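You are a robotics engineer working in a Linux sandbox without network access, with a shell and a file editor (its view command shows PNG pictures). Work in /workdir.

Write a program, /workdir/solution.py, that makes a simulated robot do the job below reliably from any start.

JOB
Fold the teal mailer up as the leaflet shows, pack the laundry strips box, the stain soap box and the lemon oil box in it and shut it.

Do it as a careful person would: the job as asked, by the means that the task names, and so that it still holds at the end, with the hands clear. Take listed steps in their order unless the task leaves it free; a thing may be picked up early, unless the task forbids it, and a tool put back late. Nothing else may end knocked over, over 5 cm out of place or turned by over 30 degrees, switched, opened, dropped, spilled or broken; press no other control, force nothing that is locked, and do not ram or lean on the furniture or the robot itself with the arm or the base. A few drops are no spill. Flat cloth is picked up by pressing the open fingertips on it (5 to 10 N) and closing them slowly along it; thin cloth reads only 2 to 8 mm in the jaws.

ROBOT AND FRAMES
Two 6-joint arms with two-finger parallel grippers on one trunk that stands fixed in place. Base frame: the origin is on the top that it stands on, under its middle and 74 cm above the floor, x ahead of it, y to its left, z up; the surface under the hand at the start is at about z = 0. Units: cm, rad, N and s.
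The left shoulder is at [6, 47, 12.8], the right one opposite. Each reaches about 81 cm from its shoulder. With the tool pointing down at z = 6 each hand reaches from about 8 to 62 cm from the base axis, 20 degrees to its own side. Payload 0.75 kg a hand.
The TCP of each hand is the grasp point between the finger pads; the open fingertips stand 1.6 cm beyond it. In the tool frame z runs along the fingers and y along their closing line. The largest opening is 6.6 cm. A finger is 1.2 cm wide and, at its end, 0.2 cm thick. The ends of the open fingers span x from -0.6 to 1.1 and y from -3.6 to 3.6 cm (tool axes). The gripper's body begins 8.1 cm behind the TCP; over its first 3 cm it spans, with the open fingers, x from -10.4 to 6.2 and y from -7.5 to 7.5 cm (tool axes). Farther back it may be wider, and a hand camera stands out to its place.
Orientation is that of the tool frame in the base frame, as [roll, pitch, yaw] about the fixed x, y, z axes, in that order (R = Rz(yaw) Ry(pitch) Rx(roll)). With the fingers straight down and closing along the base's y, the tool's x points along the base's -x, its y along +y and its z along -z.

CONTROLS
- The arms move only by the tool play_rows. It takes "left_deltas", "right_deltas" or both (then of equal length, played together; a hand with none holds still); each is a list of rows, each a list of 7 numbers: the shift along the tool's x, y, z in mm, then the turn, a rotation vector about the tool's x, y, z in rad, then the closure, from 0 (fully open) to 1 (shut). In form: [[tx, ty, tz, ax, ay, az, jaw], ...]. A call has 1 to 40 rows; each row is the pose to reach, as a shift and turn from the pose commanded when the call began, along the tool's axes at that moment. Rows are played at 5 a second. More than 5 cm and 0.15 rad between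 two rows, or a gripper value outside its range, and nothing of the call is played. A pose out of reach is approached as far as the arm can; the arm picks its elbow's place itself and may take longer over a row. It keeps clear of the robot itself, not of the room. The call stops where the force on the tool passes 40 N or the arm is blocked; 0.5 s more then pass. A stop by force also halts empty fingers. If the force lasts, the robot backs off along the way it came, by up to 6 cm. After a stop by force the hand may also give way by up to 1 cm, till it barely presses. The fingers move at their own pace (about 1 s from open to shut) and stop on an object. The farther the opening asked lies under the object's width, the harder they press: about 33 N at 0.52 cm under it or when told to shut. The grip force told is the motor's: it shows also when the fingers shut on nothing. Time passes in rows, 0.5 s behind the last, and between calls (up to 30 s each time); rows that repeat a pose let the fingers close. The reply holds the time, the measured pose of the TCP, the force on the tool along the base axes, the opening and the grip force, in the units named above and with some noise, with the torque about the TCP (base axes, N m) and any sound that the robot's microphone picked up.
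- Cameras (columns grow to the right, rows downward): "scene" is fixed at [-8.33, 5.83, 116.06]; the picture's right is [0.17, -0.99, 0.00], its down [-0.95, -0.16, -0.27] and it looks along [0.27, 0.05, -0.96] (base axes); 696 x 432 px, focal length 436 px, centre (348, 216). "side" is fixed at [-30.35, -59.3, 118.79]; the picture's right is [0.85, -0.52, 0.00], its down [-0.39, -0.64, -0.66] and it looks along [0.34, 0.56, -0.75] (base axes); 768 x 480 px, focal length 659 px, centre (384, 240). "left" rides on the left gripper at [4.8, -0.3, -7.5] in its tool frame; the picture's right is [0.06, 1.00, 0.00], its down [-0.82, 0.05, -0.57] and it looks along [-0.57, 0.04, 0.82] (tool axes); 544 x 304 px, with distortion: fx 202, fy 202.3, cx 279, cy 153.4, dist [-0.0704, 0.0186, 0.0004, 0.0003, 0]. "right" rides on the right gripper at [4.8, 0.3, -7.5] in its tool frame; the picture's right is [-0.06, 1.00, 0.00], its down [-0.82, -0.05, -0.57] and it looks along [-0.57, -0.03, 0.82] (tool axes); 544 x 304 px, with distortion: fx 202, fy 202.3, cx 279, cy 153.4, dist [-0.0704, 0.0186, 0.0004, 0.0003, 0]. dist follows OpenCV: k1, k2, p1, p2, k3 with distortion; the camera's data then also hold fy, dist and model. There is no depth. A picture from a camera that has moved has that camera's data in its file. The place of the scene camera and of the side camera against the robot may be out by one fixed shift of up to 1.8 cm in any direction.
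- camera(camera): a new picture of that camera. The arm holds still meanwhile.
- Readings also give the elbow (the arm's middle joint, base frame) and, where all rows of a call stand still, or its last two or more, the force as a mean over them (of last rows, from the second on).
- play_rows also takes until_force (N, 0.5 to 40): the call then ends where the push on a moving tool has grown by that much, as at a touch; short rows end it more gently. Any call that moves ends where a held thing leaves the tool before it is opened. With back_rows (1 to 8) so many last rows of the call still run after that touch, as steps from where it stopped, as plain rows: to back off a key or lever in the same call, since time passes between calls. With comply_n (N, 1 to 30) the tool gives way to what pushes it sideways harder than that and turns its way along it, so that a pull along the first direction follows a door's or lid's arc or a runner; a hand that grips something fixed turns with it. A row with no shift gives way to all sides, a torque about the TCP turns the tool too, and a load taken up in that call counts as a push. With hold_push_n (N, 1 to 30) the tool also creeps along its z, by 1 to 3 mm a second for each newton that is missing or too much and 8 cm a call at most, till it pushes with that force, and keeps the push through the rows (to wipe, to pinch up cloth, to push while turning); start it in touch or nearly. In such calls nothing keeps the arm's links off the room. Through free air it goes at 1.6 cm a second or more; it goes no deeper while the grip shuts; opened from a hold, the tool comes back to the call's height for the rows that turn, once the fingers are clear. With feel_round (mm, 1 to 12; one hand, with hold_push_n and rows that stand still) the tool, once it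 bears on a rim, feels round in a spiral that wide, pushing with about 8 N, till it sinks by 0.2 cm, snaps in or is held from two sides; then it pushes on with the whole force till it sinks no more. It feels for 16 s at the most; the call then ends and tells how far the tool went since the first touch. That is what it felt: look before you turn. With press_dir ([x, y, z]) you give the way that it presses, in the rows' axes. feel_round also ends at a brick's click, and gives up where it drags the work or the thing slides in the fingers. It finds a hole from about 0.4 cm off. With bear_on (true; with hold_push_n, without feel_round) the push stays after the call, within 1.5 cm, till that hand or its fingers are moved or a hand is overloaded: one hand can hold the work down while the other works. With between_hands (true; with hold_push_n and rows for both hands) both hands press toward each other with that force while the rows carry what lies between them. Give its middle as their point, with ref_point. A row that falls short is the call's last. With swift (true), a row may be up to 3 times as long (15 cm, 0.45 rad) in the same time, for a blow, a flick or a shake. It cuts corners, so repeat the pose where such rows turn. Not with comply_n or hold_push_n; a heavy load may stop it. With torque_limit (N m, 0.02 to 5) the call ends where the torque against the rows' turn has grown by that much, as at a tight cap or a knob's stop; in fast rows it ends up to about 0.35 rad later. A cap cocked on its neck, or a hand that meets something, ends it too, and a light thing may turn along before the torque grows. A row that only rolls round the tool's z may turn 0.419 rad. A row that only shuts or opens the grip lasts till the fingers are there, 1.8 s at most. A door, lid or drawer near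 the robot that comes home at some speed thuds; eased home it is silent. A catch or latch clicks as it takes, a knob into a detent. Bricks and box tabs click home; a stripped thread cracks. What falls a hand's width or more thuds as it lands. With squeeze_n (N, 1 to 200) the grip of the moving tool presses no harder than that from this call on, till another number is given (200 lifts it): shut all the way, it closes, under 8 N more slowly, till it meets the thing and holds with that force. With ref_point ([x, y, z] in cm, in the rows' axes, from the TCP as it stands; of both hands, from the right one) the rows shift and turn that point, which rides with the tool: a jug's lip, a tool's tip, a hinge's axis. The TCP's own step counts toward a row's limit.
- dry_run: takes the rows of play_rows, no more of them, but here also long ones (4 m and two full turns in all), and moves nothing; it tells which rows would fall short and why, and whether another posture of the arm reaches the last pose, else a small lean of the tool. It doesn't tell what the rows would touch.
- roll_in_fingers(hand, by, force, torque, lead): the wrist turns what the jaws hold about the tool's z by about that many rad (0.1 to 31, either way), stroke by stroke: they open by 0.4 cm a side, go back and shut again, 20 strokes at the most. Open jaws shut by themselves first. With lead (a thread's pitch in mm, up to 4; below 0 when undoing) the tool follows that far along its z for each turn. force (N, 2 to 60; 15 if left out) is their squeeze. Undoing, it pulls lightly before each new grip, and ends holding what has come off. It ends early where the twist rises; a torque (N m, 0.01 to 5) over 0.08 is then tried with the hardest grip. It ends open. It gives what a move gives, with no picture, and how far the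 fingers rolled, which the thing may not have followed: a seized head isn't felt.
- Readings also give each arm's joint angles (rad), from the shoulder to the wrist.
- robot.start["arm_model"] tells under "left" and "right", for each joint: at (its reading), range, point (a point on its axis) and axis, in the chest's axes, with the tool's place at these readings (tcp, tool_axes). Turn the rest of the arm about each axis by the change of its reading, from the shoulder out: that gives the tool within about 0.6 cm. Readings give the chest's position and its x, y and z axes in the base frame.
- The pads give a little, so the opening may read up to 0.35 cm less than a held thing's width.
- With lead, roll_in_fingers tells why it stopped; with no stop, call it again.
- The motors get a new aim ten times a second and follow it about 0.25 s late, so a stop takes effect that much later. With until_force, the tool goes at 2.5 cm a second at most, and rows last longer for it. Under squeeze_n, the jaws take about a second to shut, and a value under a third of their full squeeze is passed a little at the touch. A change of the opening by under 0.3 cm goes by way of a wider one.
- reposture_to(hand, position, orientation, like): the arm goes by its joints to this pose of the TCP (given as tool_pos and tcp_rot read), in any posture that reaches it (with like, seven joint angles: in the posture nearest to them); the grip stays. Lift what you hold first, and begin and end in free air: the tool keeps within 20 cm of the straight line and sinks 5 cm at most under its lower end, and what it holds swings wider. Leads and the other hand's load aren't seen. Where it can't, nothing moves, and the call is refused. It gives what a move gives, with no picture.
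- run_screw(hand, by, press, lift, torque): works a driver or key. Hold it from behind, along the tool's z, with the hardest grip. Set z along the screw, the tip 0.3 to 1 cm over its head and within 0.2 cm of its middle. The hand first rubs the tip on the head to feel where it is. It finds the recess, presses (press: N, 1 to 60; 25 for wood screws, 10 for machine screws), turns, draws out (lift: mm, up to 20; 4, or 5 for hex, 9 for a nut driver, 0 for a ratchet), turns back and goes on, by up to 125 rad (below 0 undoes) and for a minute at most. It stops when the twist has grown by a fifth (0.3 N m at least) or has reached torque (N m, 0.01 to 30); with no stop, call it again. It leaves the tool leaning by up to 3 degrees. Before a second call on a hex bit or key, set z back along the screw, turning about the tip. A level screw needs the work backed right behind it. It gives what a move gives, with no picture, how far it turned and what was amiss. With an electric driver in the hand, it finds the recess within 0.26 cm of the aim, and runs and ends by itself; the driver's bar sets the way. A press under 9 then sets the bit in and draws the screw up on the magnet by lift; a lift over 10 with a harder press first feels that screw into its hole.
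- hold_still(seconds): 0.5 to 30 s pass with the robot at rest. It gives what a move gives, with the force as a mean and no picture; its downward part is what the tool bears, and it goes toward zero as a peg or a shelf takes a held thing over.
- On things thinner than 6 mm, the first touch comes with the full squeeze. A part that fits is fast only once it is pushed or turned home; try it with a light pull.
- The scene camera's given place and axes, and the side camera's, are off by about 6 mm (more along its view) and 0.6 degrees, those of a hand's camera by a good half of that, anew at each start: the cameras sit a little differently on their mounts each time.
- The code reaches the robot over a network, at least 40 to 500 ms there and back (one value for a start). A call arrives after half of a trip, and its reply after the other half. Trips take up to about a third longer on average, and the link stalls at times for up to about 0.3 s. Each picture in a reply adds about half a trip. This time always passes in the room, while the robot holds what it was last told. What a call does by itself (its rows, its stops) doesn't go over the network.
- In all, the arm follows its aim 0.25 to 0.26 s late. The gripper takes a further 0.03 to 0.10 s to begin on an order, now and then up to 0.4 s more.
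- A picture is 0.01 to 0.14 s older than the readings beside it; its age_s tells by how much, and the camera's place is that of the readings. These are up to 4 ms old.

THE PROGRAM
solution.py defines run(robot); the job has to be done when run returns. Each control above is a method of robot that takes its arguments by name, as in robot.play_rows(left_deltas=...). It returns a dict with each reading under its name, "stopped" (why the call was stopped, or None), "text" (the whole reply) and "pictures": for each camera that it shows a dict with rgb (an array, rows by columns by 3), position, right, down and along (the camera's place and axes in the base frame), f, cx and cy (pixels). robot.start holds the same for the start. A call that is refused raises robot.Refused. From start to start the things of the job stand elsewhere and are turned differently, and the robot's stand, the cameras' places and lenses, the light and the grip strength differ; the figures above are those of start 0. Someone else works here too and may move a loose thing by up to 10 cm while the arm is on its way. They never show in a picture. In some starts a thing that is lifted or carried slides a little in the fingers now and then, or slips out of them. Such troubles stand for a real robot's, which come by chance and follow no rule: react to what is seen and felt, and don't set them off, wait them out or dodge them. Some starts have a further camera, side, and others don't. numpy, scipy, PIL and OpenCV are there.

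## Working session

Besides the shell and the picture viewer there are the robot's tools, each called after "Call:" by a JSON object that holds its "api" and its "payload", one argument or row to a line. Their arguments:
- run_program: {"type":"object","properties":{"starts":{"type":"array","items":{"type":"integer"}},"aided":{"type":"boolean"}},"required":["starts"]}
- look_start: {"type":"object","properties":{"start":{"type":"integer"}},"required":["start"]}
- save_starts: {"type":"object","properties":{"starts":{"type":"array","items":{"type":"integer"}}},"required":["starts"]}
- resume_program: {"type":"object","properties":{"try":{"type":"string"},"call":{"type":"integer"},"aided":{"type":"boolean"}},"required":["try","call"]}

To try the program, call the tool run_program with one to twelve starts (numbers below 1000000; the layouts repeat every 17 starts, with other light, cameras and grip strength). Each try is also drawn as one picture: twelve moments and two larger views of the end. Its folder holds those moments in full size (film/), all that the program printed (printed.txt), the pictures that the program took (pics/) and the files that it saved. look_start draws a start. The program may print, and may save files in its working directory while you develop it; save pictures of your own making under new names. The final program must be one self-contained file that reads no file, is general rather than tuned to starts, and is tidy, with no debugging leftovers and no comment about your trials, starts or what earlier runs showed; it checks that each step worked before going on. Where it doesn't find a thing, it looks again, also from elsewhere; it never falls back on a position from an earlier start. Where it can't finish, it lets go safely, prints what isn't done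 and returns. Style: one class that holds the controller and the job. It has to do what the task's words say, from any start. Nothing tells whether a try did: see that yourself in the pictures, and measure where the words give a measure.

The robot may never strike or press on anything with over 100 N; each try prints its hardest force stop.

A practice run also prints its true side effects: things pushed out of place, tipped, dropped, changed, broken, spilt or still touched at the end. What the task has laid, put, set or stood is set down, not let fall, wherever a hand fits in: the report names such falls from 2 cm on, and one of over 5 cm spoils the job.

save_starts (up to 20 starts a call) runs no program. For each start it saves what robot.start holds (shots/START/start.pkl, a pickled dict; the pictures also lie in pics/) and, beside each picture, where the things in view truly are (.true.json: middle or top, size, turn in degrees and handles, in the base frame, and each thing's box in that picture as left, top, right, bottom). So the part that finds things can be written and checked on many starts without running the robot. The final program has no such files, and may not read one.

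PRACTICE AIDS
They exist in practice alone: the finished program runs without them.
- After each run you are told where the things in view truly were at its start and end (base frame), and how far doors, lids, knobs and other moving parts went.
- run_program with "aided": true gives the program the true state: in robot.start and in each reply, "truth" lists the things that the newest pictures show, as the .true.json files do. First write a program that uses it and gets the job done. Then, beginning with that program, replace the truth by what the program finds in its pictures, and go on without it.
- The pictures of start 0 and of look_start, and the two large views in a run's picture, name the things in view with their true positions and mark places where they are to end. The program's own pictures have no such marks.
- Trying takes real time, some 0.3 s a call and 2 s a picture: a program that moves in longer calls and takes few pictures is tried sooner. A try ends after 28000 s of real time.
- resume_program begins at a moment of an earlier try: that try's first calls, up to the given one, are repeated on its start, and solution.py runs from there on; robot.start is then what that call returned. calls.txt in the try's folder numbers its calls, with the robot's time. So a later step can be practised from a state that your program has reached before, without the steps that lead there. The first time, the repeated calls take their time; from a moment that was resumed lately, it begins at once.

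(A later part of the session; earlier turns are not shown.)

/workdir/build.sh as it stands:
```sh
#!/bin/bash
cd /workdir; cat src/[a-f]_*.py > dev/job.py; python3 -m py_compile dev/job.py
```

```bash
cd /workdir; cat src/d_plan.py
```

```text
    # --------------------------------------------------------- choosing where and how to do a step

    def way(self, side, stages, card, dislike=0., first=8):
        """One way to do a step with the hand on that side, rated by its gap from `card` and the table.

        Its first stage is the pose at which the hand waits. Spheres before `first` may touch the card.
        """
        poses = dense(sum(stages, []), 3, 12)
        spheres = hand_spheres(*poses)
        gaps = np.minimum(card.query(spheres)[0], spheres[..., 2] + .6) - HAND_RADII
        return Way(self.hand_at[side], stages, poses, spheres, .7 + gaps[:, first:].min() / 2, dislike)

    def reach(self, way, places):
        """How comfortably a way can be run with the mailer at each of these places: 1 is ample."""
        points, rotations, _ = way.poses
        slack = inverse(way.hand, placed(points, places), turn(UP, places[:, 2])[:, None] @ rotations)[1]
        comfort = np.minimum(slack.min(-1).max(0) / 12, way.margin)
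        good = comfort > -.5
        room = self.room_at(placed(way.spheres.reshape(-1, 3), places[good]))
        comfort[good] = np.minimum(comfort[good], .3 + (room - np.resize(HAND_RADII, room.shape[1])).min(-1) / 4)
        return comfort

    def swept(self, way, place):
        """Centres of the arm's spheres all along a way."""
        path = self.on_table(sum(way.stages, []), place)
        return arm_spheres(way.hand, self.posture(way.hand, path)[0], dense(path)[2])[::2]

    def plan(self, works, holds, shape, reluctance):
        """The best place for the mailer (None for where it is), working way and holding way."""
        places = np.r_[[self.place], self.stations]
        free = self.room_at(placed(np.unique(np.rint(shape / CELL), axis=0) * CELL, places)).min(-1)
        keep = np.r_[True, free[1:] > min(0, free.max() - 2)]
        places, free = places[keep], free[keep]
        cost = np.r_[0, reluctance + .006 * length(wrap(places[1:] - self.place) * (1, 1, .2))]
        comfort = np.minimum([self.reach(way, places) for way in works], np.minimum(1, .5 + free / 5))[:, None]
        cost = cost + vec(*(way.dislike for way in works))[:, None, None]
        if holds:
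            apart = [[gap_between(work.spheres, hold.spheres, HAND_RADII) / 2 if work.hand != hold.hand else -9
                      for hold in holds] for work in works]
            comfort = np.minimum(np.minimum(comfort, [self.reach(way, places) for way in holds]),
                                 np.array(apart)[..., None])
            cost = cost + vec(*(way.dislike for way in holds))[:, None]
        best, card = (-np.inf,), cKDTree(shape)
        for rank in np.argsort((cost - comfort).ravel())[:200]:
            work, hold, place = choice = np.unravel_index(rank, comfort.shape)
            if comfort[choice] - cost[choice] < best[0] + .03:
                break
            ways = [works[work]] + holds[hold:hold + 1]
            arms = [self.swept(way, places[place]) for way in ways]
            forearms = (np.concatenate(arms)[:, -5:] - places[place] * (1, 1, 0)) @ turn(UP, places[place, 2])
            exact = min(comfort[choice], (card.query(forearms)[0].min() - ARM_RADII[-1]) / 2,
                        gap_between(*arms, ARM_RADII) / 2 if holds else 1)
            best = max(best, (exact - cost[choice], exact, place, ways), key=lambda option: option[0])
        _, exact, place, ways = best
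        if exact < -.3:
            raise RuntimeError('the hands have no room for it')
        return places[place] if place else None, ways, exact

    def arrange(self, make):
        """Slides the mailer to where a step can be done. `make` gives the ways and the card's shape."""
        for slides in range(6):
            station, ways, _ = self.plan(*make(), .3 + .1 * slides)
            if station is None:
                return ways
            self.slide(station)
        raise InterruptedError('the mailer does not stay where it is put')

    def set_up(self, make, push=8):
        """Readies the mailer and both hands for a step and takes hold; gives the ways that were chosen."""
        work, *holds = ways = self.arrange(make)
        for way, idle in zip(ways, (OTHER[work.hand], work.hand)):
            self.park(idle, self.swept(way, self.place))
        for way in ways[::-1]:
            self.approach(way.hand, self.on_table(sum(way.stages, [])))
        self.glance()
        for hold in holds:
            self.take_hold(hold, push)
        self.engaged.append(work.hand)
        return ways

    def take_hold(self, way, push):
        """Runs the second stage, pinches if the third is a pinch, and runs the third bearing down."""
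        _, reach, bear = way.stages[:3]
        self.engaged.append(way.hand)
        self.work(way.hand, reach, step=2)
        if bear[0][2] < reach[-1][2]:
            self.pinch(way.hand)
        self.work(way.hand, bear, push=push, step=.5)

    def pinch(self, hand):
        self.jaws(hand, 0)
        if self.width(hand) < .08:
            raise InterruptedError('the fingers closed on nothing')

    # -------------------------------------------------------------------- ways to hold the mailer

    def presses(self, spots, card, opening=0., leans=(0, 15, 30, 45)):
        """Ways to press on flat card with the fingertips; `spots` holds (side, u, v)."""
        ways = []
        for (side, u, v), lean, roll in product(spots, leans, range(0, 360, 45)):
            for azimuth in (-50, 0, 50) if lean and not opening else (0,):
                if opening:
                    rotation = turn(UP, roll) @ turn(V, lean) @ tool(-UP, U)
                else:
                    rotation = tool(-slope(90 - side * (90 + azimuth), 90 - lean), slope(roll, 0))
                touch = vec(u, v, 2 * MID + .6 * sin(lean) * bool(opening)), rotation, opening
                ways.append(self.way(side, [[moved(touch, UP, back=10)], [moved(touch, UP)], [touch]], card,
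                                     abs(lean) / 400, 2))
        return sorted(ways, key=lambda way: way.dislike - min(way.margin, 1))[:120]

    def pinches(self, side, pose, card, onward=(), dislike=0.):
        """The way to pinch card at this pose and go on from there."""
        return self.way(side, [[moved(pose, back=8, opening=3.5)], [moved(pose, opening=3.5)], [pose, *onward]],
                        card, dislike, 4)

    def front_holds(self, sides, across, lowered=np.inf):
        """Ways to pinch the standing front wall, and to lean it out to `lowered`."""
        now, ways = self.angle['front'], []
        card = cKDTree(self.card(without=['front', *product(['front ear'], SIDES)]))
        for side, flip, slant in product(sides, SIDES, (20, 0, 35)):
            pose = section(vec(side * across, -HALF_V, 0), V, flip)
            grip, *onward = (pose(on_wall(angle, 4.3), angle, slant=side * slant)
                             for angle in (now, min(now, lowered)))
            ways.append(self.pinches(side, grip, card, onward, abs(slant - 20) / 400))
        return ways

    def wall_holds(self, sides):
        """Ways to pinch a finished side wall from above."""
        ways = []
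        for side, flip, (v, slant) in product(sides, SIDES, ((-1.3, 25), (.5, 45), (-2, 10))):
            card = cKDTree(self.card(without=product(('outer', 'top', 'inner', 'front ear', 'back ear'), [side])))
            pose = section(vec(side * 9.95, v, 0), -side * U, flip)
            ways.append(self.pinches(side, pose(vec(0, 4.2), 90, slant=-side * slant), card))
        return ways

    def ear_holds(self, side):
        """Ways to pinch a back ear and stand the back wall upright with it."""
        card, ways = cKDTree(self.card(without=[('back ear', side)])), []
        for lean, flip in product((45, 30), SIDES):
            flat = (vec(side * 10.1, HALF_V + 4.2, MID + 3.4), tool(-slope(90, lean), -flip * UP), 0.)
            grip, *onward = (swung(flat, PANELS['back'][1], U, angle)
                             for angle in np.linspace(self.angle['back'], 91, 6))
            ways.append(self.pinches(side, grip, card, onward, (45 - lean) / 150 + (flip < 0) / 10))
        return ways

    # ------------------------------------------------------------------------- sliding the mailer

    def route(self, goal):
        """Places from the present one to the goal, along which the card keeps off everything else."""
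        card = self.card()
        card = card[self.random.permutation(len(card))[:500]]
        goal = self.place + wrap(goal - self.place)

        def rated(*vias):
            stops = [self.place, *vias, goal]
            places = np.concatenate([np.linspace(a, b, int(length((b - a) * (1, 1, .35)) / 1.5) + 2)[1:]
                                     for a, b in zip(stops, stops[1:])])
            points = placed(card, places)
            by_robot = (length(points[..., None, :2] - FEET[:, :2]) < FEET[:, 2] + 4).any(-1)
            crowding = np.maximum(2 - self.room_at(points), 0) ** 2 * np.where(by_robot, .01, 1)
            return crowding.sum() + len(places) + 3 * len(vias), places

        best = rated()
        for spread in np.linspace(.3, 1.5, 60):
            via = self.place + (goal - self.place) * self.random.uniform(.2, .8, 3)
            best = min(best, rated(via + spread * self.random.normal(0, (5, 5, 15))), key=lambda option: option[0])
        return np.r_[[self.place], best[1]]

    def slide(self, goal):
        """Slides the mailer toward the goal, as far as one hold of it allows, and looks where it is."""
        route, push = self.route(goal), 0
        if self.latched:
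            ways = self.wall_holds(self.latched)
        elif self.angle['front'] > 45:
            ways = self.front_holds(SIDES, 0) + self.front_holds(SIDES, 5)
        else:
            card = self.card()
            spots = [(side, u, v) for side in SIDES for u, v in ((0, 2), (0, 15), (6 * side, 2), (-6 * side, 2))]
            ways, push = self.presses(spots, cKDTree(card[card[:, 2] < -1]), WIDE, (0, 20)), 12

        def rated(way):
            ends = [self.on_table([way.stages[0][0], way.stages[2][0]], place) for place in route]
            points, rotations = (np.array([[pose[part] for pose in end] for end in ends]) for part in (0, 1))
            slack = inverse(way.hand, points.swapaxes(0, 1), rotations.swapaxes(0, 1))[1].min(1)
            comfort = np.minimum(np.minimum.accumulate(slack, -1).max(0) / 12, self.reach(way, route))
            comfort = np.minimum.accumulate(np.minimum(comfort, 1))
            worth = np.where(comfort > .1, np.linspace(0, 2, len(route)), -9) + comfort - way.dislike
            return worth.max(), np.argmax(worth), way

        _, last, way = max(map(rated, ways), key=lambda option: option[0])
        if not last:
            raise RuntimeError('neither hand can slide the mailer')
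        path = self.on_table(sum(way.stages, []))
        path += [self.on_table(way.stages[2][-1:], place)[0] for place in route[1:last + 1]]
        joints = self.posture(way.hand, path)[0]
        self.park(OTHER[way.hand], arm_spheres(way.hand, joints[::2], WIDE))
        self.approach(way.hand, path)
        self.glance()
        self.take_hold(way, push)
        errors = np.linspace(self.place - route[0], np.zeros(3), last + 1)
        self.place = route[last]
        self.follow(way.hand, [self.on_table(way.stages[2][-1:], place)[0] for place in route[:last + 1] + errors],
                    push)
        self.withdraw(way.hand)
        self.look()
```

```bash
cd /workdir; cat src/e_fold.py src/f_pack.py
```

```text
    # -------------------------------------------------------------------------------- the folding

    def pursue(self, step, done, *unsure, tries=5):
        """Repeats a step until the pictures show that it has taken."""
        for attempt in range(tries):
            try:
                step(attempt)
                self.let_go()
                self.look(*unsure)
            except InterruptedError as snag:
                print(f'Starting the step afresh: {snag}')
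                self.let_go()
                self.look_again(*unsure)
            if done():
                return
        raise RuntimeError(f'it did not take in {tries} tries')

    def survey(self):
        """Finds the blank, learns the robot's errors and the free room, and pulls the blank into the open."""
        view = self.find_blank()
        self.note_bare_table([view])
        self.map_room(trusted=False)
        self.calibrate(3, (2.5, 1.8, 1.2, .7, .5))
        self.map_room()
        ahead = 1 if sin(self.place[2]) < 0 else -1
        self.hand_at = dict(zip(SIDES, ('right', 'left')[::ahead]))
        self.stations = vec(*product(6 + ahead * np.arange(10, 42, 2.5), np.arange(-35, 36, 2.5),
                                     -90 * ahead + np.arange(-45, 46, 15)))
        self.pursue(lambda _: self.arrange(self.prising), lambda: self.plan(*self.prising(), .8)[0] is None)
        self.calibrate(4, (1.5, 1, .7, .5))
        self.map_room()
        self.look()

    def prising(self, lean=2.6):
        """Ways to pinch the flat front wall between its edge and its face and to tip it up."""
        card, ways = self.card(), []
        tree = cKDTree(card)
        for side, u, flip in product(SIDES, (3, -3), SIDES):
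            pose = section(vec(u, -HALF_V, 0), V, flip)
            down = pose(vec(-3.9, 2 * MID), 90 - lean, WIDE)
            arc = [pose(on_wall(angle, 3.5, -MID), 90 - lean + angle, 5.3) for angle in np.linspace(0, 55, 19)]
            ways.append(self.way(side, [[moved(down, 9 * UP)], [moved(down, .8 * UP)], [down], arc], tree))
        return ways, [], card

    def prise_front(self):
        """The flat blank offers no grip until its front wall stands off the table."""
        def step(attempt):
            (hand, (_, near, down, arc), *_), = self.set_up(lambda: self.prising((2.6, 3.4, 1.9, 4.2, 1.2)[attempt % 5]))
            self.work(hand, near, step=2)
            self.work(hand, down, push=12, step=.3)
            self.work(hand, arc[:1] * 3, push=12)
            if self.reading[hand + '_gripper_force'] > 2:
                self.work(hand, arc, push=12)
                self.work(hand, [moved(pose, .1 * UP) for pose in arc[:9:-1]])
                self.angle['front'] = 20.
            self.jaws(hand, WIDE)
            self.follow(hand, [moved(self.pose(hand), 4 * UP, back=3)])

        self.pursue(step, lambda: self.angle['front'] > 11, self.between('front', 0, 50), tries=10)

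    def swinging(self, top):
        """Ways to swing the base up over the held lid by its front wall, which creases the back wall."""
        front, hinge = self.angle['front'], PANELS['back'][1]
        entry = max(front, 46)
        swings = np.linspace(0, top, 24)
        bends = np.interp(swings, (0, 66, 99, 119, 140), (entry, 25, 4, -5, -12))
        flat = self.card({'back': 0})
        clouds = [flat]
        for swing, bend in zip(swings[::2], bends[::2]):
            moving = self.card({'front': bend}, ['back', 'lid', 'tuck', *product(('wing', 'back ear'), SIDES)])
            clouds.append(hinge + (moving - hinge) @ turn(U, swing))
        shape, ways = np.concatenate(clouds), []
        for side, u, flip, slant in product(SIDES, (2.5, -2.5), SIDES, (0, 15)):
            pose = section(vec(u, -HALF_V, 0), V, flip)

            def at(point, elevation, opening=0.):
                return pose(point, elevation, opening, slant=side * slant)

            edge = on_wall(front, FRONT_WALL) - .4 * outside(entry)
            depth = min(2.8, (edge[1] - 1.55) / sin(entry))
            ways.append(self.way(side, [
                [at(edge + 6 * along(entry) + (0, 2), entry, 3.2)],
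                [at(edge + 1.5 * along(entry), entry, 3.2), at(edge - depth * along(entry), entry, 3.2),
                 at(on_wall(entry, 4.1), entry, 1)],
                [swung(at(on_wall(bend, 4.1), bend), hinge, U, -swing) for swing, bend in zip(swings, bends)],
                [at(on_wall(angle, 4.1), angle) for angle in np.linspace(entry, 128, 18)]], cKDTree(flat)))
        holds = self.presses([(side, 5 * side, 22.5) for side in SIDES], cKDTree(shape[shape[:, 2] > 1.2]))
        return ways, holds, shape

    def raise_back(self):
        def step(attempt):
            if self.angle['back'] > 12:
                raise RuntimeError('the back wall stands half way')
            (hand, (_, scoop, swing, fold), *_), hold = self.set_up(lambda: self.swinging(138), 12)
            self.work(hand, scoop)
            self.pinch(hand)
            self.work(hand, swing + swing[:11:-1])
            self.withdraw(hold.hand, 16)
            self.angle['back'] = 58.
            self.work(hand, swing[12::-1] + fold + fold[:4:-1])
            self.angle['front'] = 63.

        self.pursue(step, lambda: self.angle['back'] > 35, self.between('back', 0, 75), self.between('front', 0, 90))

    def flattening(self, top):
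        """Ways to push the front wall far inward with shut fingers, while the other hand holds the base."""
        first, card, ways = self.angle['front'] - 22, self.card(), []
        tree = cKDTree(self.card(without=['front', *product(['front ear'], SIDES)]))
        for side, flip, slant in product(SIDES, SIDES, (20, 10)):
            pose = section(vec(0, -HALF_V, 0), V, flip)
            arc = [pose(on_wall(angle, 4.8, .3), np.clip(angle - 30, 48, 85), slant=side * slant)
                   for angle in np.linspace(first, top, 22)]
            ways.append(self.way(side, [[moved(arc[0], (0, -3, 7))], [moved(arc[0], -2 * V)], arc], tree,
                                 (20 - slant) / 200))
        shape = np.concatenate([card] + [self.card({'front': angle}) for angle in (90, 120, 150)])
        return ways, self.presses([(side, 7 * side, 2.5) for side in SIDES], cKDTree(shape[shape[:, 2] > 1.2])), card

    def raise_front(self):
        """Card springs back, so the wall is folded far over until it rests upright."""
        def step(attempt):
            (hand, (_, near, arc), *_), _ = self.set_up(lambda: self.flattening(157 + 3 * attempt), 16)
            self.work(hand, near + arc)
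            self.work(hand, arc[:3:-1] + [moved(arc[4], (0, -2, 2))])
            self.angle['front'] = 85.

        self.pursue(step, lambda: self.angle['front'] > 79, self.between('front', 40, 105),
                    *(self.between(('front ear', side), -55, 15) for side in SIDES), tries=4)

    def sweeping(self, end, side, top):
        """Ways to sweep a corner ear round its crease with shut fingers."""
        sign, wall = (1, self.angle['back']) if end == 'back' else (-1, min(self.angle['front'], 78))
        up, inward = vec(0, sign * cos(wall), sin(wall)), vec(0, -sign * sin(wall), cos(wall))
        centre = vec(side * EAR_HINGE, sign * HALF_V, MID) + 3.2 * up
        card, ways = cKDTree(self.card(without=[(end + ' ear', side)])), []
        for flip in SIDES:
            arc = []
            for angle in np.linspace(-25 if end == 'back' else -65, top, 20):
                if end == 'back':
                    fingers = -slope(90 - side * (90 + np.interp(angle, (45, top), (-5, 65))),
                                     np.interp(angle, (10, 65, top), (38, 60, 52)))
                    camera = -UP
                else:
                    fingers = vec(-.2 * side, np.interp(angle, (60, top), (.35, 0)), -1)
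                    camera = vec(.3 * side, 1, 0)
                arc.append((centre + 4.2 * (side * cos(angle) * U + sin(angle) * inward),
                            tool(fingers, flip * camera), 0.))
            away = [*arc[:-7:-1], moved(arc[-6], 3 * side * U), moved(arc[-6], (6 * side, 0, 3))]
            ways.append(self.way(side, [[moved(arc[0], 3 * UP, back=7)], [moved(arc[0], back=4)] + arc + away],
                                 card, (flip < 0) / 10))
        holds = self.wall_holds([-side]) if -side in self.latched else self.front_holds([-side], 7, wall if sign < 0 else 99)
        return ways, holds, self.card()

    def fold_ear(self, end, side):
        ear = end + ' ear', side

        def step(attempt):
            work, _ = self.set_up(lambda: self.sweeping(end, side, 153 + 4 * attempt))
            self.work(work.hand, work.stages[1], step=1.2)
            self.angle[ear] = 83.

        self.pursue(step, lambda: self.angle[ear] > 68, self.between(ear, -55, 110), tries=4)

    def rolling(self, side):
        """Ways to raise a side wall and to roll its inner wall over the ears, down to the slots."""
        pose, ways = section(vec(side * HALF_U, -1.3, 0), -side * U, side), []
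        rise, roll = [], []
        for outer in np.linspace(24, 88, 16):
            rolled = np.interp(outer, (15, 40), (0, 10))
            steep = max(outer + rolled, 64)
            point = (on_inner_wall(outer, rolled / 2, rolled, INNER_WALL) + .25 * outside(steep)
                     - np.interp(outer, (15, 45, 88), (2.6, 2.8, 4.2)) * along(steep))
            rise.append(pose(point, 40, np.interp(outer, (45, 88), (0, 5.5)), -1))
        for rolled in np.linspace(12, 180, 29):
            point = on_inner_wall(90, np.interp(rolled, (12, 110, 150, 165, 180), (6, 104, 100, 85, 65)), rolled,
                                  np.interp(rolled, (30, 100, 125, 150), (2.5, 3.8, 3.8, 5.7)))
            point = point + .17 * outside(90 + rolled)
            across = point - (-.2, min(5.9, point[1]))
            elevation = max(40, atan2(*across))
            roll.append(pose(point, elevation, max(length(across), 5.5 * (rolled <= 50)), -1,
                             -side * np.interp(elevation, (40, 65), (0, 25))))
        walls = list(product(('outer', 'top', 'inner'), [side]))
        card = cKDTree(self.card({'back': 91}, walls))
        ways = [self.way(side, [[moved(rise[0], (4 * side, 0, 5))], [moved(rise[0], 3.5 * side * U), rise[0]],
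                                rise + roll], card)]
        holds = self.wall_holds([-side]) if -side in self.latched else self.ear_holds(-side)
        return ways, holds, np.r_[self.card(), self.card({'back': 91})]

    def fold_side(self, side):
        """Tilts the mailer to get a finger under the side, rolls it in and presses its tabs home."""
        walls = list(product(('outer', 'top', 'inner'), [side]))
        finished = dict(zip(walls, (90., 82., 98.)))

        def step(_):
            for end in ('back', 'front'):
                if self.angle[end + ' ear', side] < 62:
                    self.fold_ear(end, side)
            (hand, (_, under, roll), *_), hold = self.set_up(lambda: self.rolling(side), 6)
            self.angle['back'] = max(self.angle['back'], 90)
            self.glance()
            held = self.pose(hold.hand)
            pivot, axis = placed(vec(-side * 10.4, 0, 0)[None], self.place)[0], turn(UP, self.place[2]) @ V
            self.follow(hold.hand, [swung(held, pivot, axis, -side * tilt) for tilt in range(2, 13, 2)], 6)
            self.work(hand, under)
            self.follow(hold.hand, [swung(held, pivot, axis, -side * tilt) for tilt in range(10, -1, -2)], 6)
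            self.clicked = False
            self.work(hand, roll)
            self.jaws(hand, 0, squeeze=8)
            for depth in (.6, 1.):
                if not self.clicked:
                    self.work(hand, [moved(roll[-1], -depth * UP, opening=0.)], push=12, step=.2)
            self.jaws(hand, 3)
            self.angle.update(finished)

        loose = [dict(zip(walls, angles)) for angles in product(range(0, 91, 6), (5, 40, 80), (0, 20, 40, 60))]
        self.pursue(step, lambda: self.clicked and self.angle[walls[0]] > 80, [finished] + loose,
                    self.between('back', 45, 96), tries=3)
        self.latched.append(side)
        self.angle.update({(end, side): 90. for end in ('front ear', 'back ear')})

    def on_lid(self, angle, pose):
        """A pose on the lid of the flat blank, carried along to where the lid is at this angle."""
        rotation, shift = (part[NAMES.index('lid')] for part in panel_frames({**self.angle, 'lid': angle}))
        return rotation @ pose[0] + shift, rotation @ pose[1], pose[2]

    def twisting(self, top):
        """Ways to pinch the tuck flap from the side and to twist it over its crease."""
        card, ways, hinge = cKDTree(self.card(without=['tuck'])), [], PANELS['tuck'][1]
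        for side, flip in product(SIDES, SIDES):
            flat = hinge + (5.8 * side, 3.3, 0), tool(vec(-side * cos(40), -sin(40), 0), flip * V), 0.
            grip, *arc = (self.on_lid(self.angle['lid'], swung(flat, hinge, U, angle))
                          for angle in np.linspace(self.angle['tuck'], top, 19))
            ways.append(self.pinches(side, grip, card, arc, (flip < 0) / 10))
        return ways, self.wall_holds(SIDES), self.card()

    def crease_tuck(self):
        def step(attempt):
            work, _ = self.set_up(lambda: self.twisting(136 + 4 * attempt))
            _, near, arc = work.stages
            self.work(work.hand, near, step=2)
            self.pinch(work.hand)
            self.work(work.hand, arc, push=4)
            self.work(work.hand, arc[:9:-1])
            self.angle['tuck'] = 68.

        self.pursue(step, lambda: self.angle['tuck'] > 58, self.between('tuck', -10, 95), self.between('lid', -9, 15),
                    tries=4)

    def clamping(self, side):
        """Ways to fold a wing flat against the lid, with one finger behind the lid."""
        pose, arc = section(vec(side * WING_HINGE, LID_HINGE + 6, 0), -side * U, side), []
        for angle in np.linspace(-20, 180, 26):
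            point = on_wall(angle, np.interp(angle, (0, 45, 90, 150), (3.4, 4.4, 4.6, 4.2)), .17)
            elevation = np.interp(angle, (10, 80), (-40, 0))
            opening = max(np.interp(angle, (20, 90, 110), (0, 5.6, 0)), (point[1] + .02) / cos(elevation))
            arc.append(self.on_lid(self.angle['lid'] + np.interp(angle, (0, 25, 70, 120), (0, 6, 5, 0)),
                                   pose(point, elevation, opening, -1, 20 * side)))
        card = self.card(without=[('wing', side)])
        way = self.way(side, [[moved(arc[0], back=7)], arc], cKDTree(card))
        return [way], self.wall_holds([-side]), self.card()

    def crease_wing(self, side):
        def step(_):
            work, _ = self.set_up(lambda: self.clamping(side), 10)
            self.work(work.hand, work.stages[1])
            self.jaws(work.hand, 0)
            self.jaws(work.hand, WIDE)
            self.angle['wing', side] = 95.

        self.pursue(step, lambda: self.angle['wing', side] > 82, self.between(('wing', side), -10, 115),
                    self.between('lid', -9, 15), self.between('tuck', 35, 85), tries=4)

    def closing(self):
        """Ways to straddle the edge between lid and tuck flap, to bend the flap in and to bring the lid down."""
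        lid, tuck, card, ways = self.angle['lid'], self.angle['tuck'], self.card(), []
        tree = cKDTree(self.card(without=['lid', 'tuck', *product(['wing'], SIDES)]))
        for side, flip, slant in product(SIDES, SIDES, (20, 8)):
            pose = section(vec(0, TUCK_HINGE, 0), -V, flip)

            def at(lid, tuck, opening=None, tip=0):
                across = vec(3.2, -.02) - on_wall(tuck, 3.2, .17)
                return self.on_lid(lid, pose(vec(3.2, -.02), atan2(*-across) - tip, opening or length(across), 1,
                                             -side * slant))

            wide = moved(at(lid, tuck), opening=WIDE)
            ways.append(self.way(side, [
                [moved(wide, back=8)],
                [wide] + [at(lid + 10 * share, tuck + (114 - tuck) * share) for share in np.linspace(0, 1, 10)],
                [at(angle, 114) for angle in np.linspace(lid + 10, 74, 14)],
                [at(74 + 6 * share, 114, 3.8 + 2.8 * min(1, 2 * share), 40 * share) for share in np.linspace(0, 1, 8)]
                + [at(angle, 114, WIDE, angle - 40) for angle in np.linspace(80, 92, 6)]], tree,
                (20 - slant) / 100 + (flip != side) / 10))
        return ways, [], card

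    def shut_lid(self):
        def step(_):
            (hand, (_, bend, lower, press), *_), = self.set_up(self.closing)
            self.work(hand, bend + lower + press)
            self.work(hand, press[-1:], push=12)
            self.follow(hand, [moved(self.pose(hand), 5 * UP)])
            self.angle.update({'lid': 90., 'tuck': 90.})

        self.pursue(step, lambda: self.angle['lid'] > 85, self.between('lid', -9, 93), self.between('tuck', 35, 95),
                    tries=4)

    # -------------------------------------------------------------------------------- the packing

    def spot(self, name, views):
        """Finds a box near where it was last seen, else anywhere; tells whether it was found."""
        searches = [(self.boxes[name], 13)] if name in self.boxes else []
        for centre, span in searches + [(vec(10, 0), 45)]:
            box, score = max((self.find_box(name, [view], centre, span, .4, [BOARD_TOP]) for view in views),
                             key=lambda option: option[1])
            if score > .5:
                self.boxes[name] = box
                return True
        return False

    def seek(self, name):
        """Looks for a box with all cameras, from new places too while it doesn't show."""
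        for attempt in range(6):
            if attempt:
                target = np.r_[self.boxes.get(name, self.place)[:2], 0]
                hand = HANDS[(int(target[1] < 0) + attempt // 4) % 2]
                joints, _ = self.viewpoints(hand, target, (30, 40), (55, 75))
                self.transit(hand, self.random.choice(joints), WIDE)
            if self.spot(name, [self.shoot(camera) for camera in ('scene', *HANDS)]):
                return self.boxes[name]
        raise RuntimeError('the box was not found')

    @staticmethod
    def box_grip(name, x, y, yaw, floor, slant):
        """Pose that holds a box across its width, with the camera toward `yaw`."""
        size = BOXES[name][0]
        return (vec(x, y, floor + (.5 if BOXES[name][2] else .8)),
                tool(slope(yaw, slant - 90), slope(yaw, 0)), size[1])

    def pick_path(self, hand, name, box, slant):
        """Hovering and gripping pose over a box, for the easier of the two ways round, and the slack."""
        options = []
        for yaw in (box[2], box[2] + 180):
            grip = self.box_grip(name, *box[:2], yaw, box[3] - BOXES[name][0][2], slant)
            path = [moved(grip, rise * UP, opening=min(WIDE, grip[2] + 2.2)) for rise in (10, 0)]
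            options.append((path, self.posture(hand, path)[1]))
        return max(options, key=lambda option: option[1])

    def berth(self, name, u, slant):
        """Path down into the mailer; the outer boxes lean so that the hand keeps off the side walls."""
        size, _, lean = BOXES[name]
        level = self.box_grip(name, u, BOX_V, 90, 2 * MID + .05, slant)
        down = swung(level, vec(u - np.sign(lean) * size[1] / 2, 0, 2 * MID), V, -lean)
        return [[moved(level, (-u / 3, -2, 10.5))], [moved(down, (0, -.8, 8)), moved(down, 2.5 * UP)], [down]]

    def placing(self, name):
        card, ways = self.card(), []
        for side, slant in product(SIDES, (15, 28)):
            way = self.way(side, self.berth(name, BOXES[name][1], slant), cKDTree(card))
            slack = self.pick_path(way.hand, name, self.boxes[name], slant)[1]
            ways.append(way._replace(margin=min(way.margin, slack / 12)))
        return ways, [], card

    def in_mailer(self, box):
        """A box's u, v and its turn from the mailer's v axis."""
        u, v, _ = (np.r_[box[:2], 0] - self.place * (1, 1, 0)) @ turn(UP, self.place[2])
        return vec(u, v, (box[2] - self.place[2]) % 180 - 90)

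    def pack(self, name):
        size, u, _ = BOXES[name]

        def step(_):
            self.seek(name)
            way, = self.arrange(lambda: self.placing(name))
            hand, slant = way.hand, 90 + np.degrees(np.arcsin(way.stages[0][0][1][2, 2]))
            self.park(OTHER[hand], self.swept(way, self.place))
            for _ in range(3):
                path = self.pick_path(hand, name, self.boxes[name], slant)[0]
                self.approach(hand, path)
                view, guess = self.shoot(hand), self.boxes[name]
                box, score = self.find_box(name, [view], guess, 3, .12, (0, BOARD_TOP))
                if score > .5:
                    self.boxes[name] = box
                    break
                self.seek(name)
            else:
                raise InterruptedError('the box does not show under the hand')
            hover, grip = min((self.pick_path(hand, name, box, slant)[0] for _ in SIDES),
                              key=lambda option: abs(option[0][1] - path[0][1]).sum())
            self.engaged.append(hand)
            self.follow(hand, [moved(grip, 4 * UP)], step=2)
            self.follow(hand, [grip], step=.8)
            self.jaws(hand, 0, squeeze=20)
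            if abs(self.width(hand) - size[1] + .15) > .4:
                raise InterruptedError('the box is not square in the fingers')
            self.follow(hand, [moved(hover, opening=0.)], fragile=True)
            self.carry(hand, name, slant)

        self.pursue(step, lambda: name in self.packed)

    def carry(self, hand, name, slant):
        size, u, lean = BOXES[name]
        if not lean:
            edges = [self.packed[other][0] - np.sign(BOXES[other][1]) * BOXES[other][0][1] / 2
                     for other in self.packed]
            u = np.mean(edges)
        (over,), near, down = ([moved(pose, opening=0.) for pose in stage] for stage in self.berth(name, u, slant))
        self.approach(hand, self.on_table([over] + near + down))
        self.glance()
        self.work(hand, near, fragile=True)
        self.work(hand, down, step=.5, fragile=True)
        self.jaws(hand, size[1] + (.8 if lean else .4))
        self.work(hand, [moved(pose, opening=self.opening[hand]) for pose in near[::-1]] + [moved(over, opening=WIDE)])
        self.engaged.remove(hand)
        self.glance()
        box, score = self.find_box(name, [self.shoot(hand)], placed(vec(u, BOX_V, 0)[None], self.place)[0], 3, .12,
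                                   [2 * MID])
        if score > .4:
            self.packed[name] = self.in_mailer(box)

    # ------------------------------------------------------------------------------ the whole job

    def steps(self):
        names = {1: 'right', -1: 'left'}
        return [('find the blank and pull it into the open', self.survey),
                ('lift the front wall off the table', self.prise_front),
                ('raise the back wall', self.raise_back),
                ('raise the front wall', self.raise_front),
                *((f'fold in the {names[side]} {end} ear', partial(self.fold_ear, end, side))
                  for side in SIDES for end in ('back', 'front')),
                *((f'fold the {names[side]} side wall', partial(self.fold_side, side)) for side in SIDES),
                *((f'pack the {name} box', partial(self.pack, name)) for name in BOXES),
                ('fold the tuck flap', self.crease_tuck),
                *((f'fold the {names[side]} wing', partial(self.crease_wing, side)) for side in SIDES),
                ('shut the lid', self.shut_lid)]

    def run(self):
        steps = self.steps()
        for number, (_, step) in enumerate(steps):
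            try:
                step()
            except (RuntimeError, InterruptedError, self.robot.Refused) as failure:
                self.let_go()
                print(f'Stopped, since {failure}. Not done:', '; '.join(what for what, _ in steps[number:]))
                return
        print('The mailer is folded, packed and shut.')


def run(robot):
    MailerJob(robot).run()
```

```bash
cd /workdir; cat dev/debug.py dev/stub.py dev/sham.py tmp/why.py tmp/shamsum.py tmp/ed.py
```

```text
import sys, json, pickle, time, traceback, os, builtins
sys.path.insert(0,'/workdir/dev')
import importlib, job
from job import *
np.set_printoptions(precision=2,suppress=True,linewidth=170)
LONG={'front':'front wall','back':'back wall','lid':'lid','tuck':'tuck flap'}; SH={'front':'F','back':'B','lid':'Lid','tuck':'Tk'}
for s,n in((1,'right'),(-1,'left')):
    c=n[0].upper()
    for k,l,sh in(('outer','outer wall',c+'o'),('top','wall top',c+'t'),('inner','inner wall',c+'i'),('front ear','front ear','e'+c+'F'),('back ear','back ear','e'+c+'B'),('wing','lid wing','w'+c)):
        LONG[k,s]=f'{n} {l}'; SH[k,s]=sh
KEEP=('picture','camera','read')
class Debug(MailerJob):
    def __init__(s,robot,out='log.txt'):
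        super().__init__(robot); s.n=0; s.T={}; s.out=open(out,'w'); s.records=[]; s.fresh={}; s.t0=time.process_time(); s.told={}; s.pics=[]
        job.print=s.log
        s.note(robot.start)
    def log(s,*a): builtins.print(s.n,*a,file=s.out,flush=True)
    def note(s,r):
        for t in r.get('truth') or []: s.T[t['name']]=t; s.fresh[t['name']]=t
    def call(s,control,**k):
        try: r=super().call(control,**k)
        except s.robot.Refused as e: s.n+=1; s.log('  REFUSED',control,str(e)[:200]); raise
        s.n+=1; s.note(s.reading)
        if r: s.log('  STOP',control,r[:110],[v for kk,v in s.reading.items() if 'out of reach' in kk])
        if s.reading.get('heard'): s.log('  heard',s.reading['heard'])
        return r
    def shoot(s,camera):
        real=s.robot
        class Tap:
            def camera(_,camera):
                r=real.camera(camera=camera); s.note(r); return r
        s.robot=Tap()
        try: v=super().shoot(camera)
        finally: s.robot=real
        s.n+=1; v['n']=s.n
        s.pics.append(dict(n=s.n,camera=camera,read=v['read'],picture={k:x for k,x in v['picture'].items() if k!='rgb'},png=cv2.imencode('.png',v['picture']['rgb'])[1] if CFG.get('png') else None))
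        return v
    def state(s): return dict(place=s.place.copy(),angle=dict(s.angle),errors=s.errors.copy())
    def report(s,tag):
        m=s.fresh.get('teal mailer') or s.T.get('teal mailer'); t=''
        if m:
            d=vec(*m['centre'][:2],m['yaw'])-s.place; d[2]=wrap(d[2]); t=f" off {d[0]:.1f},{d[1]:.1f},{d[2]:.0f}"+(f" tilt {m['tilt']}" if m['tilt'] else '')
        out=[]
        for k,l in LONG.items():
            tr=s.fresh.get('teal mailer '+l); e=s.angle[k]
            if tr and (abs(tr['now']-e)>6 or abs(tr['now']-s.told.get(k,0))>6): out.append(f"{SH[k]}={e:.0f}/{tr['now']:.0f}"); s.told[k]=tr['now']
            elif not tr and abs(e-s.told.get(k,0))>8: out.append(f"{SH[k]}={e:.0f}"); s.told[k]=e
        s.log(tag,f"{s.place[0]:.1f},{s.place[1]:.1f},{s.place[2]:.0f}"+t,' '.join(out))
    def track(s,views,unsure=()):
        rec=dict(ns=[v['n'] for v in views],before=s.state(),unsure=unsure,truth=dict(s.fresh)); s.records.append(rec)
        try: super().track(views,unsure)
        finally: rec['after']=s.state(); s.report('look' if not s.engaged and len(s.watching)==2 else ' glance'); s.fresh={}
    def fit(s,views,*a,learn=False,**k):
        rec=dict(ns=[v['n'] for v in views],before=s.state(),truth=dict(s.fresh),learn=True)
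        r=super().fit(views,*a,learn=learn,**k)
        if learn:
            s.records.append(rec); rec['after']=s.state(); s.report(f'calib {r[0]} {r[1]:.2f}'); s.fresh={}
            if CFG.get('verbose'): s.log('  L',s.errors[:12],'\n    R',s.errors[12:24],'\n    S',s.errors[24:])
        return r
    def transit(s,hand,*a,**k):
        r=super().transit(hand,*a,**k)
        if r<-.3: s.log(f'  tight transit {hand} {r:.1f}')
        return r
    def plan(s,works,holds,*a):
        st,ways,ex=super().plan(works,holds,*a); p=s.place if st is None else st
        s.log('  plan','stay' if st is None else st,f'c{ex:.1f}',*[f"{w.hand}#{[id(x) for x in L].index(id(w))}/{len(L)} m{w.margin:.1f} r{s.reach(w,p[None])[0]:.1f}" for w,L in zip(ways,(works,holds))])
        return st,ways,ex
    def take_hold(s,way,push):
        super().take_hold(way,push); s.log('   hold',way.hand[0],way.stages[2][-1][0],way.stages[2][-1][1][:,2],'w',s.width(way.hand),'F',np.round(s.reading[way.hand+'_force']))
    def slide(s,goal):
        a=s.place; super().slide(goal); s.log('   slid',a,'->',s.place)
    def follow(s,hand,path,push=0,*a,**k):
        super().follow(hand,path,push,*a,**k)
        if CFG.get('verbose') or push:
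            M=turn(UP,s.place[2]); P=forward(hand,s.joints(hand))[0]
            if CFG.get('verbose'): s.log('   ',hand[0],np.round((P-s.place*(1,1,0))@M,1),'err',np.round((P-s.pose(hand)[0])@M,1),'F',np.round(vec(*s.reading[hand+'_force'])@M),'w',s.width(hand))
    def find_box(s,name,views,centre,span,step,floors):
        b,sc=super().find_box(name,views,centre,span,step,floors); t=s.T.get(name+' box')
        if span<5 or CFG.get('verbose'): s.log('  box',name,views[0]['camera'],b,f'{sc:.2f}',*(('off',vec(*t['centre'][:2],t['yaw'],t['foot_top_z'][1])-b) if t else ()))
        return b,sc
    def save(s,name):
        d={k:v for k,v in s.__dict__.items() if k not in('robot','out','records','pics','reading','survey_views','t0')}
        if d['room'] is not None: d['room']=d['room'].astype(np.float16)
        pickle.dump(d,open(name,'wb'))
    def load(s,name):
        s.__dict__.update(pickle.load(open(name,'rb'))); s.room=s.room.astype(float)
    def steps(s):
        def wrapped(i,what,f):
            def g():
                if i: s.save(f'cp{i:02d}.pkl')
                s.log(f'== {i} {what}  cpu {time.process_time()-s.t0:.0f}')
                f()
            return what,g
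        L=[wrapped(i,*x) for i,x in enumerate(super().steps())]
        return L[CFG.get('first',0):CFG.get('last',99)+1]
CFG={}
def main(robot):
    CFG.update(json.load(open('/workdir/dev/cfg.json')))
    b=Debug(robot)
    try:
        if CFG.get('load'): b.load(CFG['load'])
        b.run(); b.save(f"cp{min(CFG.get('last',98)+1,99):02d}.pkl")
    except Exception: b.log(traceback.format_exc()[-1500:])
    b.log(f'cpu {time.process_time()-b.t0:.0f}')
    pickle.dump((b.records,b.pics),open('records.pkl','wb'))
import sys
sys.path.insert(0,'/workdir/dev')
def run(robot):
    import debug
    debug.main(robot)
"""kinematics-only run of the job: no pictures, every step takes"""
import sys; sys.path.insert(0,'/workdir/dev')
from debug import *
class Robot:
    class Refused(Exception): pass
    def __init__(s,i):
        s.start=pickle.load(open(f'/workdir/shots/{i}/start.pkl','rb')); s.truth=json.load(open(f'/workdir/shots/{i}/pics/000_scene.true.json'))['things']
        s.l={k:v for k,v in s.start.items() if k!='pictures'}; s.l['truth']=s.truth; s.p={}; s.held=.2; s.low=99
    def camera(s,camera): return dict(pictures=s.start['pictures'],truth=s.truth)
    def set(s,h,p,R,like):
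        s.p[h]=p,R; q,sl=inverse(h,(p+1.6*R[:,2])[None],R[None]); like=np.degrees(np.delete(like,2))*JOINT_SIGN[h]; k=np.argmin(length(q[:,0]-like))
        if sl[k,0]<-3 or abs(q[k,0]-like).max()>35: s.job.log('  !! slack',h,sl[k,0].round(),q[k,0].round(),like.round())
        s.l[h+'_joint angles']=np.insert(np.radians(q[k,0]*JOINT_SIGN[h]),2,0)
    def reposture_to(s,hand,position,orientation,like): s.set(hand,vec(*position),Rotation.from_euler('xyz',orientation).as_matrix(),like); return dict(s.l)
    def play_rows(s,squeeze_n=None,**k):
        for h in HANDS:
            if h+'_deltas' in k:
                p,R=s.p[h]; D=np.array(k[h+'_deltas']); d=np.diff(np.r_[np.zeros((1,7)),D],axis=0)
                if length(d[:,:3]).max()>50 or length(d[:,3:6]).max()>.15 and (Rotation.from_rotvec(D[1:,3:6])*Rotation.from_rotvec(D[:-1,3:6]).inv()).magnitude().max(initial=length(D[0,3:6]))>.15: s.job.log('  !! rows too long')
                for r in D: s.set(h,p+R@r[:3]/10,R@Rotation.from_rotvec(r[3:6]).as_matrix(),s.l[h+'_joint angles'])
                s.l[h+'_grip_width']=max(6.6*(1-r[6]),s.held if squeeze_n==20 or s.l[h+'_grip_width']==s.held else .2); s.l[h+'_gripper_force']=16; s.l['heard']='click' if squeeze_n==8 else None
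        return dict(s.l)
class Sham(Debug):
    def track(s,views,unsure=()): s.n+=0
    def shoot(s,camera):
        if s.room is None: return super().shoot(camera)
        s.n+=1; return dict(camera=camera)
    def fit(s,views,*a,learn=False,**k): return (999,.1) if learn else MailerJob.fit(s,views,*a,**k)
    def locate(s,*a):
        if s.room is None: return super().locate(*a)
    def note_bare_table(s,views):
        if s.room is None: super().note_bare_table(views)
    def map_room(s,trusted=True):
        if s.room is None:
            super().map_room(False); cells=ROOM_CORNER+CELL*np.stack(np.indices(ROOM_CELLS),-1); sg=1 if s.place[1]>0 else -1
            solid=((6+sg*(cells[...,0]-6)<-8)|(6+sg*(cells[...,0]-6)>64))&(cells[...,2]<3)
            for t in s.robot.truth:
                if 'mailer' not in t['name']: solid|=(abs((cells-t['centre'])@turn(UP,t['yaw']))[...,:2]<vec(*t['size'][:2])/2+.6).all(-1)&(cells[...,2]<t['foot_top_z'][1]+1)
            solid|=length(cells[...,:2])<3.5
            for x,y,r in FEET: solid|=(length(cells[...,:2]-(x,y))<r)&(cells[...,2]<7)
            s.room=CELL*(ndimage.distance_transform_edt(~solid)-ndimage.distance_transform_edt(solid)+solid-.5)
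    def find_box(s,name,views,centre,span,step,floors):
        if floors[0]==2*MID: return vec(*centre[:2],s.place[2]+90,2),1
        t=s.T[name+' box']; s.robot.held=t['size'][1]-.15; return vec(*t['centre'][:2],t['yaw'],t['foot_top_z'][1]),1
if __name__=='__main__':
    i=int(sys.argv[1]); os.makedirs(f'/workdir/tmp/sham{i}',exist_ok=True); os.chdir(f'/workdir/tmp/sham{i}')
    r=Robot(i); b=r.job=Sham(r)
    if len(sys.argv)>2:
        b.load(sys.argv[2]); CFG['first']=int(sys.argv[2][-6:-4])
        for h in HANDS: b.reposture(h,b.aim[h])
    try: b.run()
    except Exception: b.log(traceback.format_exc()[-1200:])
    b.log(f'cpu {time.process_time()-b.t0:.0f}')
import sys; sys.path.insert(0,'/workdir/dev')
from sham import *
def load(i,cp,d=None):
    r=Robot(i); b=r.job=Sham(r,'/dev/null'); b.load(d or f'/workdir/tmp/sham{i}/cp{cp:02d}.pkl'); b.out=sys.stdout; return b
def why(b,works,holds,shape,n=6):
    P=b.stations; free=b.room_at(placed(np.unique(np.rint(shape/CELL),axis=0)*CELL,P)).min(-1); k=free>-1; P,free=P[k],free[k]; fc=np.minimum(1,.5+free/5); print('stations',len(P),(free>2).sum())
    W=np.array([b.reach(w,P) for w in works]); H=np.array([b.reach(w,P) for w in holds]) if holds else np.ones((1,len(P)))
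    A=np.array([[gap_between(w.spheres,h.spheres,HAND_RADII)/2 if w.hand!=h.hand else -9 for h in holds] for w in works]) if holds else np.ones((len(works),1))
    print('work alone',np.minimum(W,fc).max(1).round(1),'margins',vec(*(w.margin for w in works)).round(1))
    T=np.minimum(np.minimum(W[:,None],H[None]),np.minimum(A[...,None],fc))
    for w in np.argsort(-T.max((1,2)))[:n]:
        h,p=np.unravel_index(np.argmax(T[w]),T[w].shape); print(w,works[w].hand,P[p],f'T{T[w,h,p]:.2f} work{W[w,p]:.1f} hold{H[h,p]:.1f} m{holds[h].margin if holds else 0:.1f} pair{A[w,h]:.1f} free{free[p]:.1f}',holds[h].poses[1][-1][:,2] if holds else '',(T[w].max(0)>.6).sum())
if __name__=='__main__':
    for i in map(int,sys.argv[2:]):
        b=load(i,2); print('layout',i); why(b,*eval(sys.argv[1]),n=4)
import re,sys
for i in range(17):
    L=open(f'/workdir/tmp/sham{i}/log.txt').read().split('\n'); out=[]
    for l in L:
        if '==' in l: out.append(' |'+l.split()[2]+':')
        elif 'slid' in l: out.append('>'+','.join(str(int(float(x))) for x in re.findall(r'-?[\d.]+',l.split('->')[1])))
        elif 'plan stay' in l:
            c=float(l.split()[3][1:])
            if c<.75: out.append(f'({c})')
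        elif 'tight' in l: out.append('T'+l.split()[-1])
        elif '!!' in l: out.append('!')
        elif 'Stop' in l or 'Error' in l or 'afresh' in l: out.append(l[:70])
    print(i,re.sub(r' \|\d+:(?= \||$)','',''.join(out)),L[-2])
import glob
def sub(old,new,count=1):
    hits=[p for p in sorted(glob.glob('/workdir/src/*.py')) if old in open(p).read()]
    assert len(hits)==1 and (count!=1 or open(hits[0]).read().count(old)==1),(len(hits),old[:80])
    s=open(hits[0]).read(); open(hits[0],'w').write(s.replace(old,new))
def method(name,new):
    """replace a whole method"""
    import re
    for p in sorted(glob.glob('/workdir/src/*.py')):
        s=open(p).read(); m=re.search(r'(    @staticmethod\n)?    def '+name+r'\(.*?(?=\n    def |\n    @static|\n    # ---|\n\ndef |\Z)',s,re.S)
        if m: open(p,'w').write(s[:m.start()]+(new.strip('\n')+'\n' if new else '')+s[m.end()+(0 if new else 1):]); return
    raise KeyError(name)
```

```bash
cd /workdir; ./build.sh; cat solution.py; echo '{"first":0,"last":1,"verbose":false}' > dev/cfg.json; ls runs | tail -3
```

```text
import sys
sys.path.insert(0,'/workdir/dev')
def run(robot):
    import debug
    debug.main(robot)
047_start2
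048_start2
049_start2
```

View /workdir/start0/pics/000_scene.png

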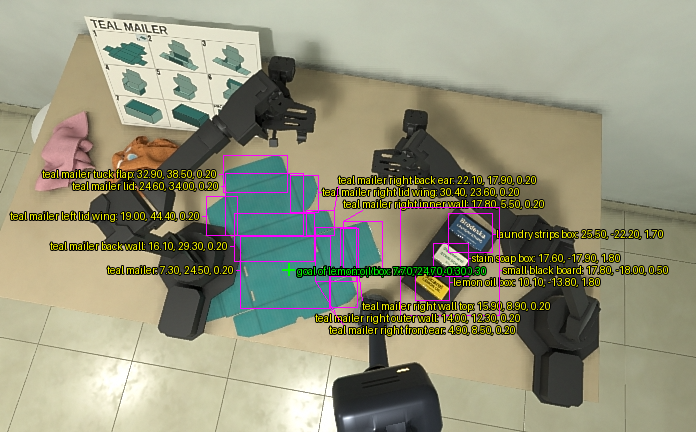

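Call:
{"api": "run_program", "payload": {
  "starts": [2],
  "aided": true
}}

```text
start 2: the program ran to its end; ended at 280 s after 232 calls; force stops 3, the hardest at 40 N; side effects: none; picture: runs/050_start2/film.png
truly, at the start (base frame, cm): teal mailer middle [10.8, 20.3, 0.2], turned -111.0 degrees; laundry strips box middle [27.7, -22.1, 1.7], turned -76.0 degrees; teal mailer inside top [11.2, 20.2, 0.3], turned -111.0 degrees; stain soap box middle [18.9, -24.3, 1.8], turned -76.0 degrees; lemon oil box middle [10.7, -26.4, 1.8], turned -76.0 degrees; teal mailer tuck flap middle [38.0, 9.8, 0.2], turned to -0.0 degrees (shut 90.0, open 0.0); teal mailer lid middle [29.2, 13.2, 0.2], turned to -0.0 degrees (shut 90.0, open 0.0); teal mailer right lid wing middle [25.0, 2.1, 0.2], turned to 0.0 degrees (shut 90.0, open 0.0); teal mailer left lid wing middle [33.6, 24.2, 0.2], turned to 0.0 degrees (shut 90.0, open 0.0); teal mailer back wall middle [20.1, 16.7, 0.2], turned to -0.0 degrees (shut 90.0, open 0.0); small black board middle [19.2, -24.3, 0.5], turned -76.0 degrees; teal mailer right back ear middle [15.3, 4.8, 0.2], turned to 0.0 degrees (shut 90.0, open 0.0); teal mailer left back ear middle [24.6, 28.8, 0.2], turned to 0.0 degrees (shut 90.0, open 0.0); teal mailer right outer wall middle [5.8, 7.4, 0.2], turned to 0.0 degrees (shut 90.0, open 0.0); teal mailer left outer wall middle [15.9, 33.3, 0.2], turned to 0.0 degrees (shut 90.0, open 0.0); teal mailer right wall top middle [4.4, 3.8, 0.2], turned to 0.0 degrees (shut 90.0, open 0.0)
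truly, at the end (base frame, cm): teal mailer middle [28.2, 15.7, 0.2], turned -107.0 degrees; laundry strips box middle [27.7, -22.1, 1.7], turned -76.0 degrees; teal mailer inside top [28.5, 15.6, 0.3], turned -107.0 degrees; stain soap box middle [18.9, -24.3, 1.8], turned -76.0 degrees; lemon oil box middle [10.7, -26.4, 1.8], turned -76.0 degrees; teal mailer right outer wall middle [24.1, 2.4, 0.2], turned to 0.1 degrees (shut 90.0, open 0.0); teal mailer right wall top middle [23.0, -1.3, 0.2], turned to -0.1 degrees (shut 90.0, open 0.0); teal mailer right front ear middle [15.3, 6.2, 1.6], turned to 0.5 degrees (shut 90.0, open 0.0); teal mailer right inner wall middle [21.9, -5.0, 0.2], turned to -0.1 degrees (shut 90.0, open 0.0); teal mailer front wall middle [19.0, 18.5, 1.6], turned to 24.1 degrees (shut 90.0, open 0.0); teal mailer left front ear middle [22.8, 30.8, 1.6], turned to 0.5 degrees (shut 90.0, open 0.0); teal mailer right back ear middle [33.8, 0.5, 0.2], turned to 0.2 degrees (shut 90.0, open 0.0); teal mailer left outer wall middle [32.2, 29.0, 0.2], turned to 0.1 degrees (shut 90.0, open 0.0); teal mailer left wall top middle [33.4, 32.7, 0.2], turned to -0.1 degrees (shut 90.0, open 0.0); teal mailer back wall middle [37.7, 12.8, 0.2], turned to -0.0 degrees (shut 90.0, open 0.0); teal mailer left inner wall middle [34.5, 36.4, 0.2], turned to -0.1 degrees (shut 90.0, open 0.0)
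truly, parts that move: teal mailer tuck flap turns from 90 (shut) to 0 (open) degrees: -0 at the start, -0 to -0 on the way, 0 at the end; teal mailer lid turns from 90 (shut) to 0 (open) degrees: -0 at the start, -0.1 to -0 on the way, -0 at the end; teal mailer right lid wing turns from 90 (shut) to 0 (open) degrees: 0 at the start, 0 to 0.1 on the way, 0.1 at the end; teal mailer left lid wing turns from 90 (shut) to 0 (open) degrees: 0 at the start, 0 to 0 on the way, 0 at the end; teal mailer back wall turns from 90 (shut) to 0 (open) degrees: -0 at the start, -0.1 to -0 on the way, -0 at the end; teal mailer right back ear turns from 90 (shut) to 0 (open) degrees: 0 at the start, 0 to 0.2 on the way, 0.2 at the end; teal mailer left back ear turns from 90 (shut) to 0 (open) degrees: 0 at the start, 0 to 0.3 on the way, 0.3 at the end; teal mailer right outer wall turns from 90 (shut) to 0 (open) degrees: 0 at the start, 0 to 0.3 on the way, 0.1 at the end
```

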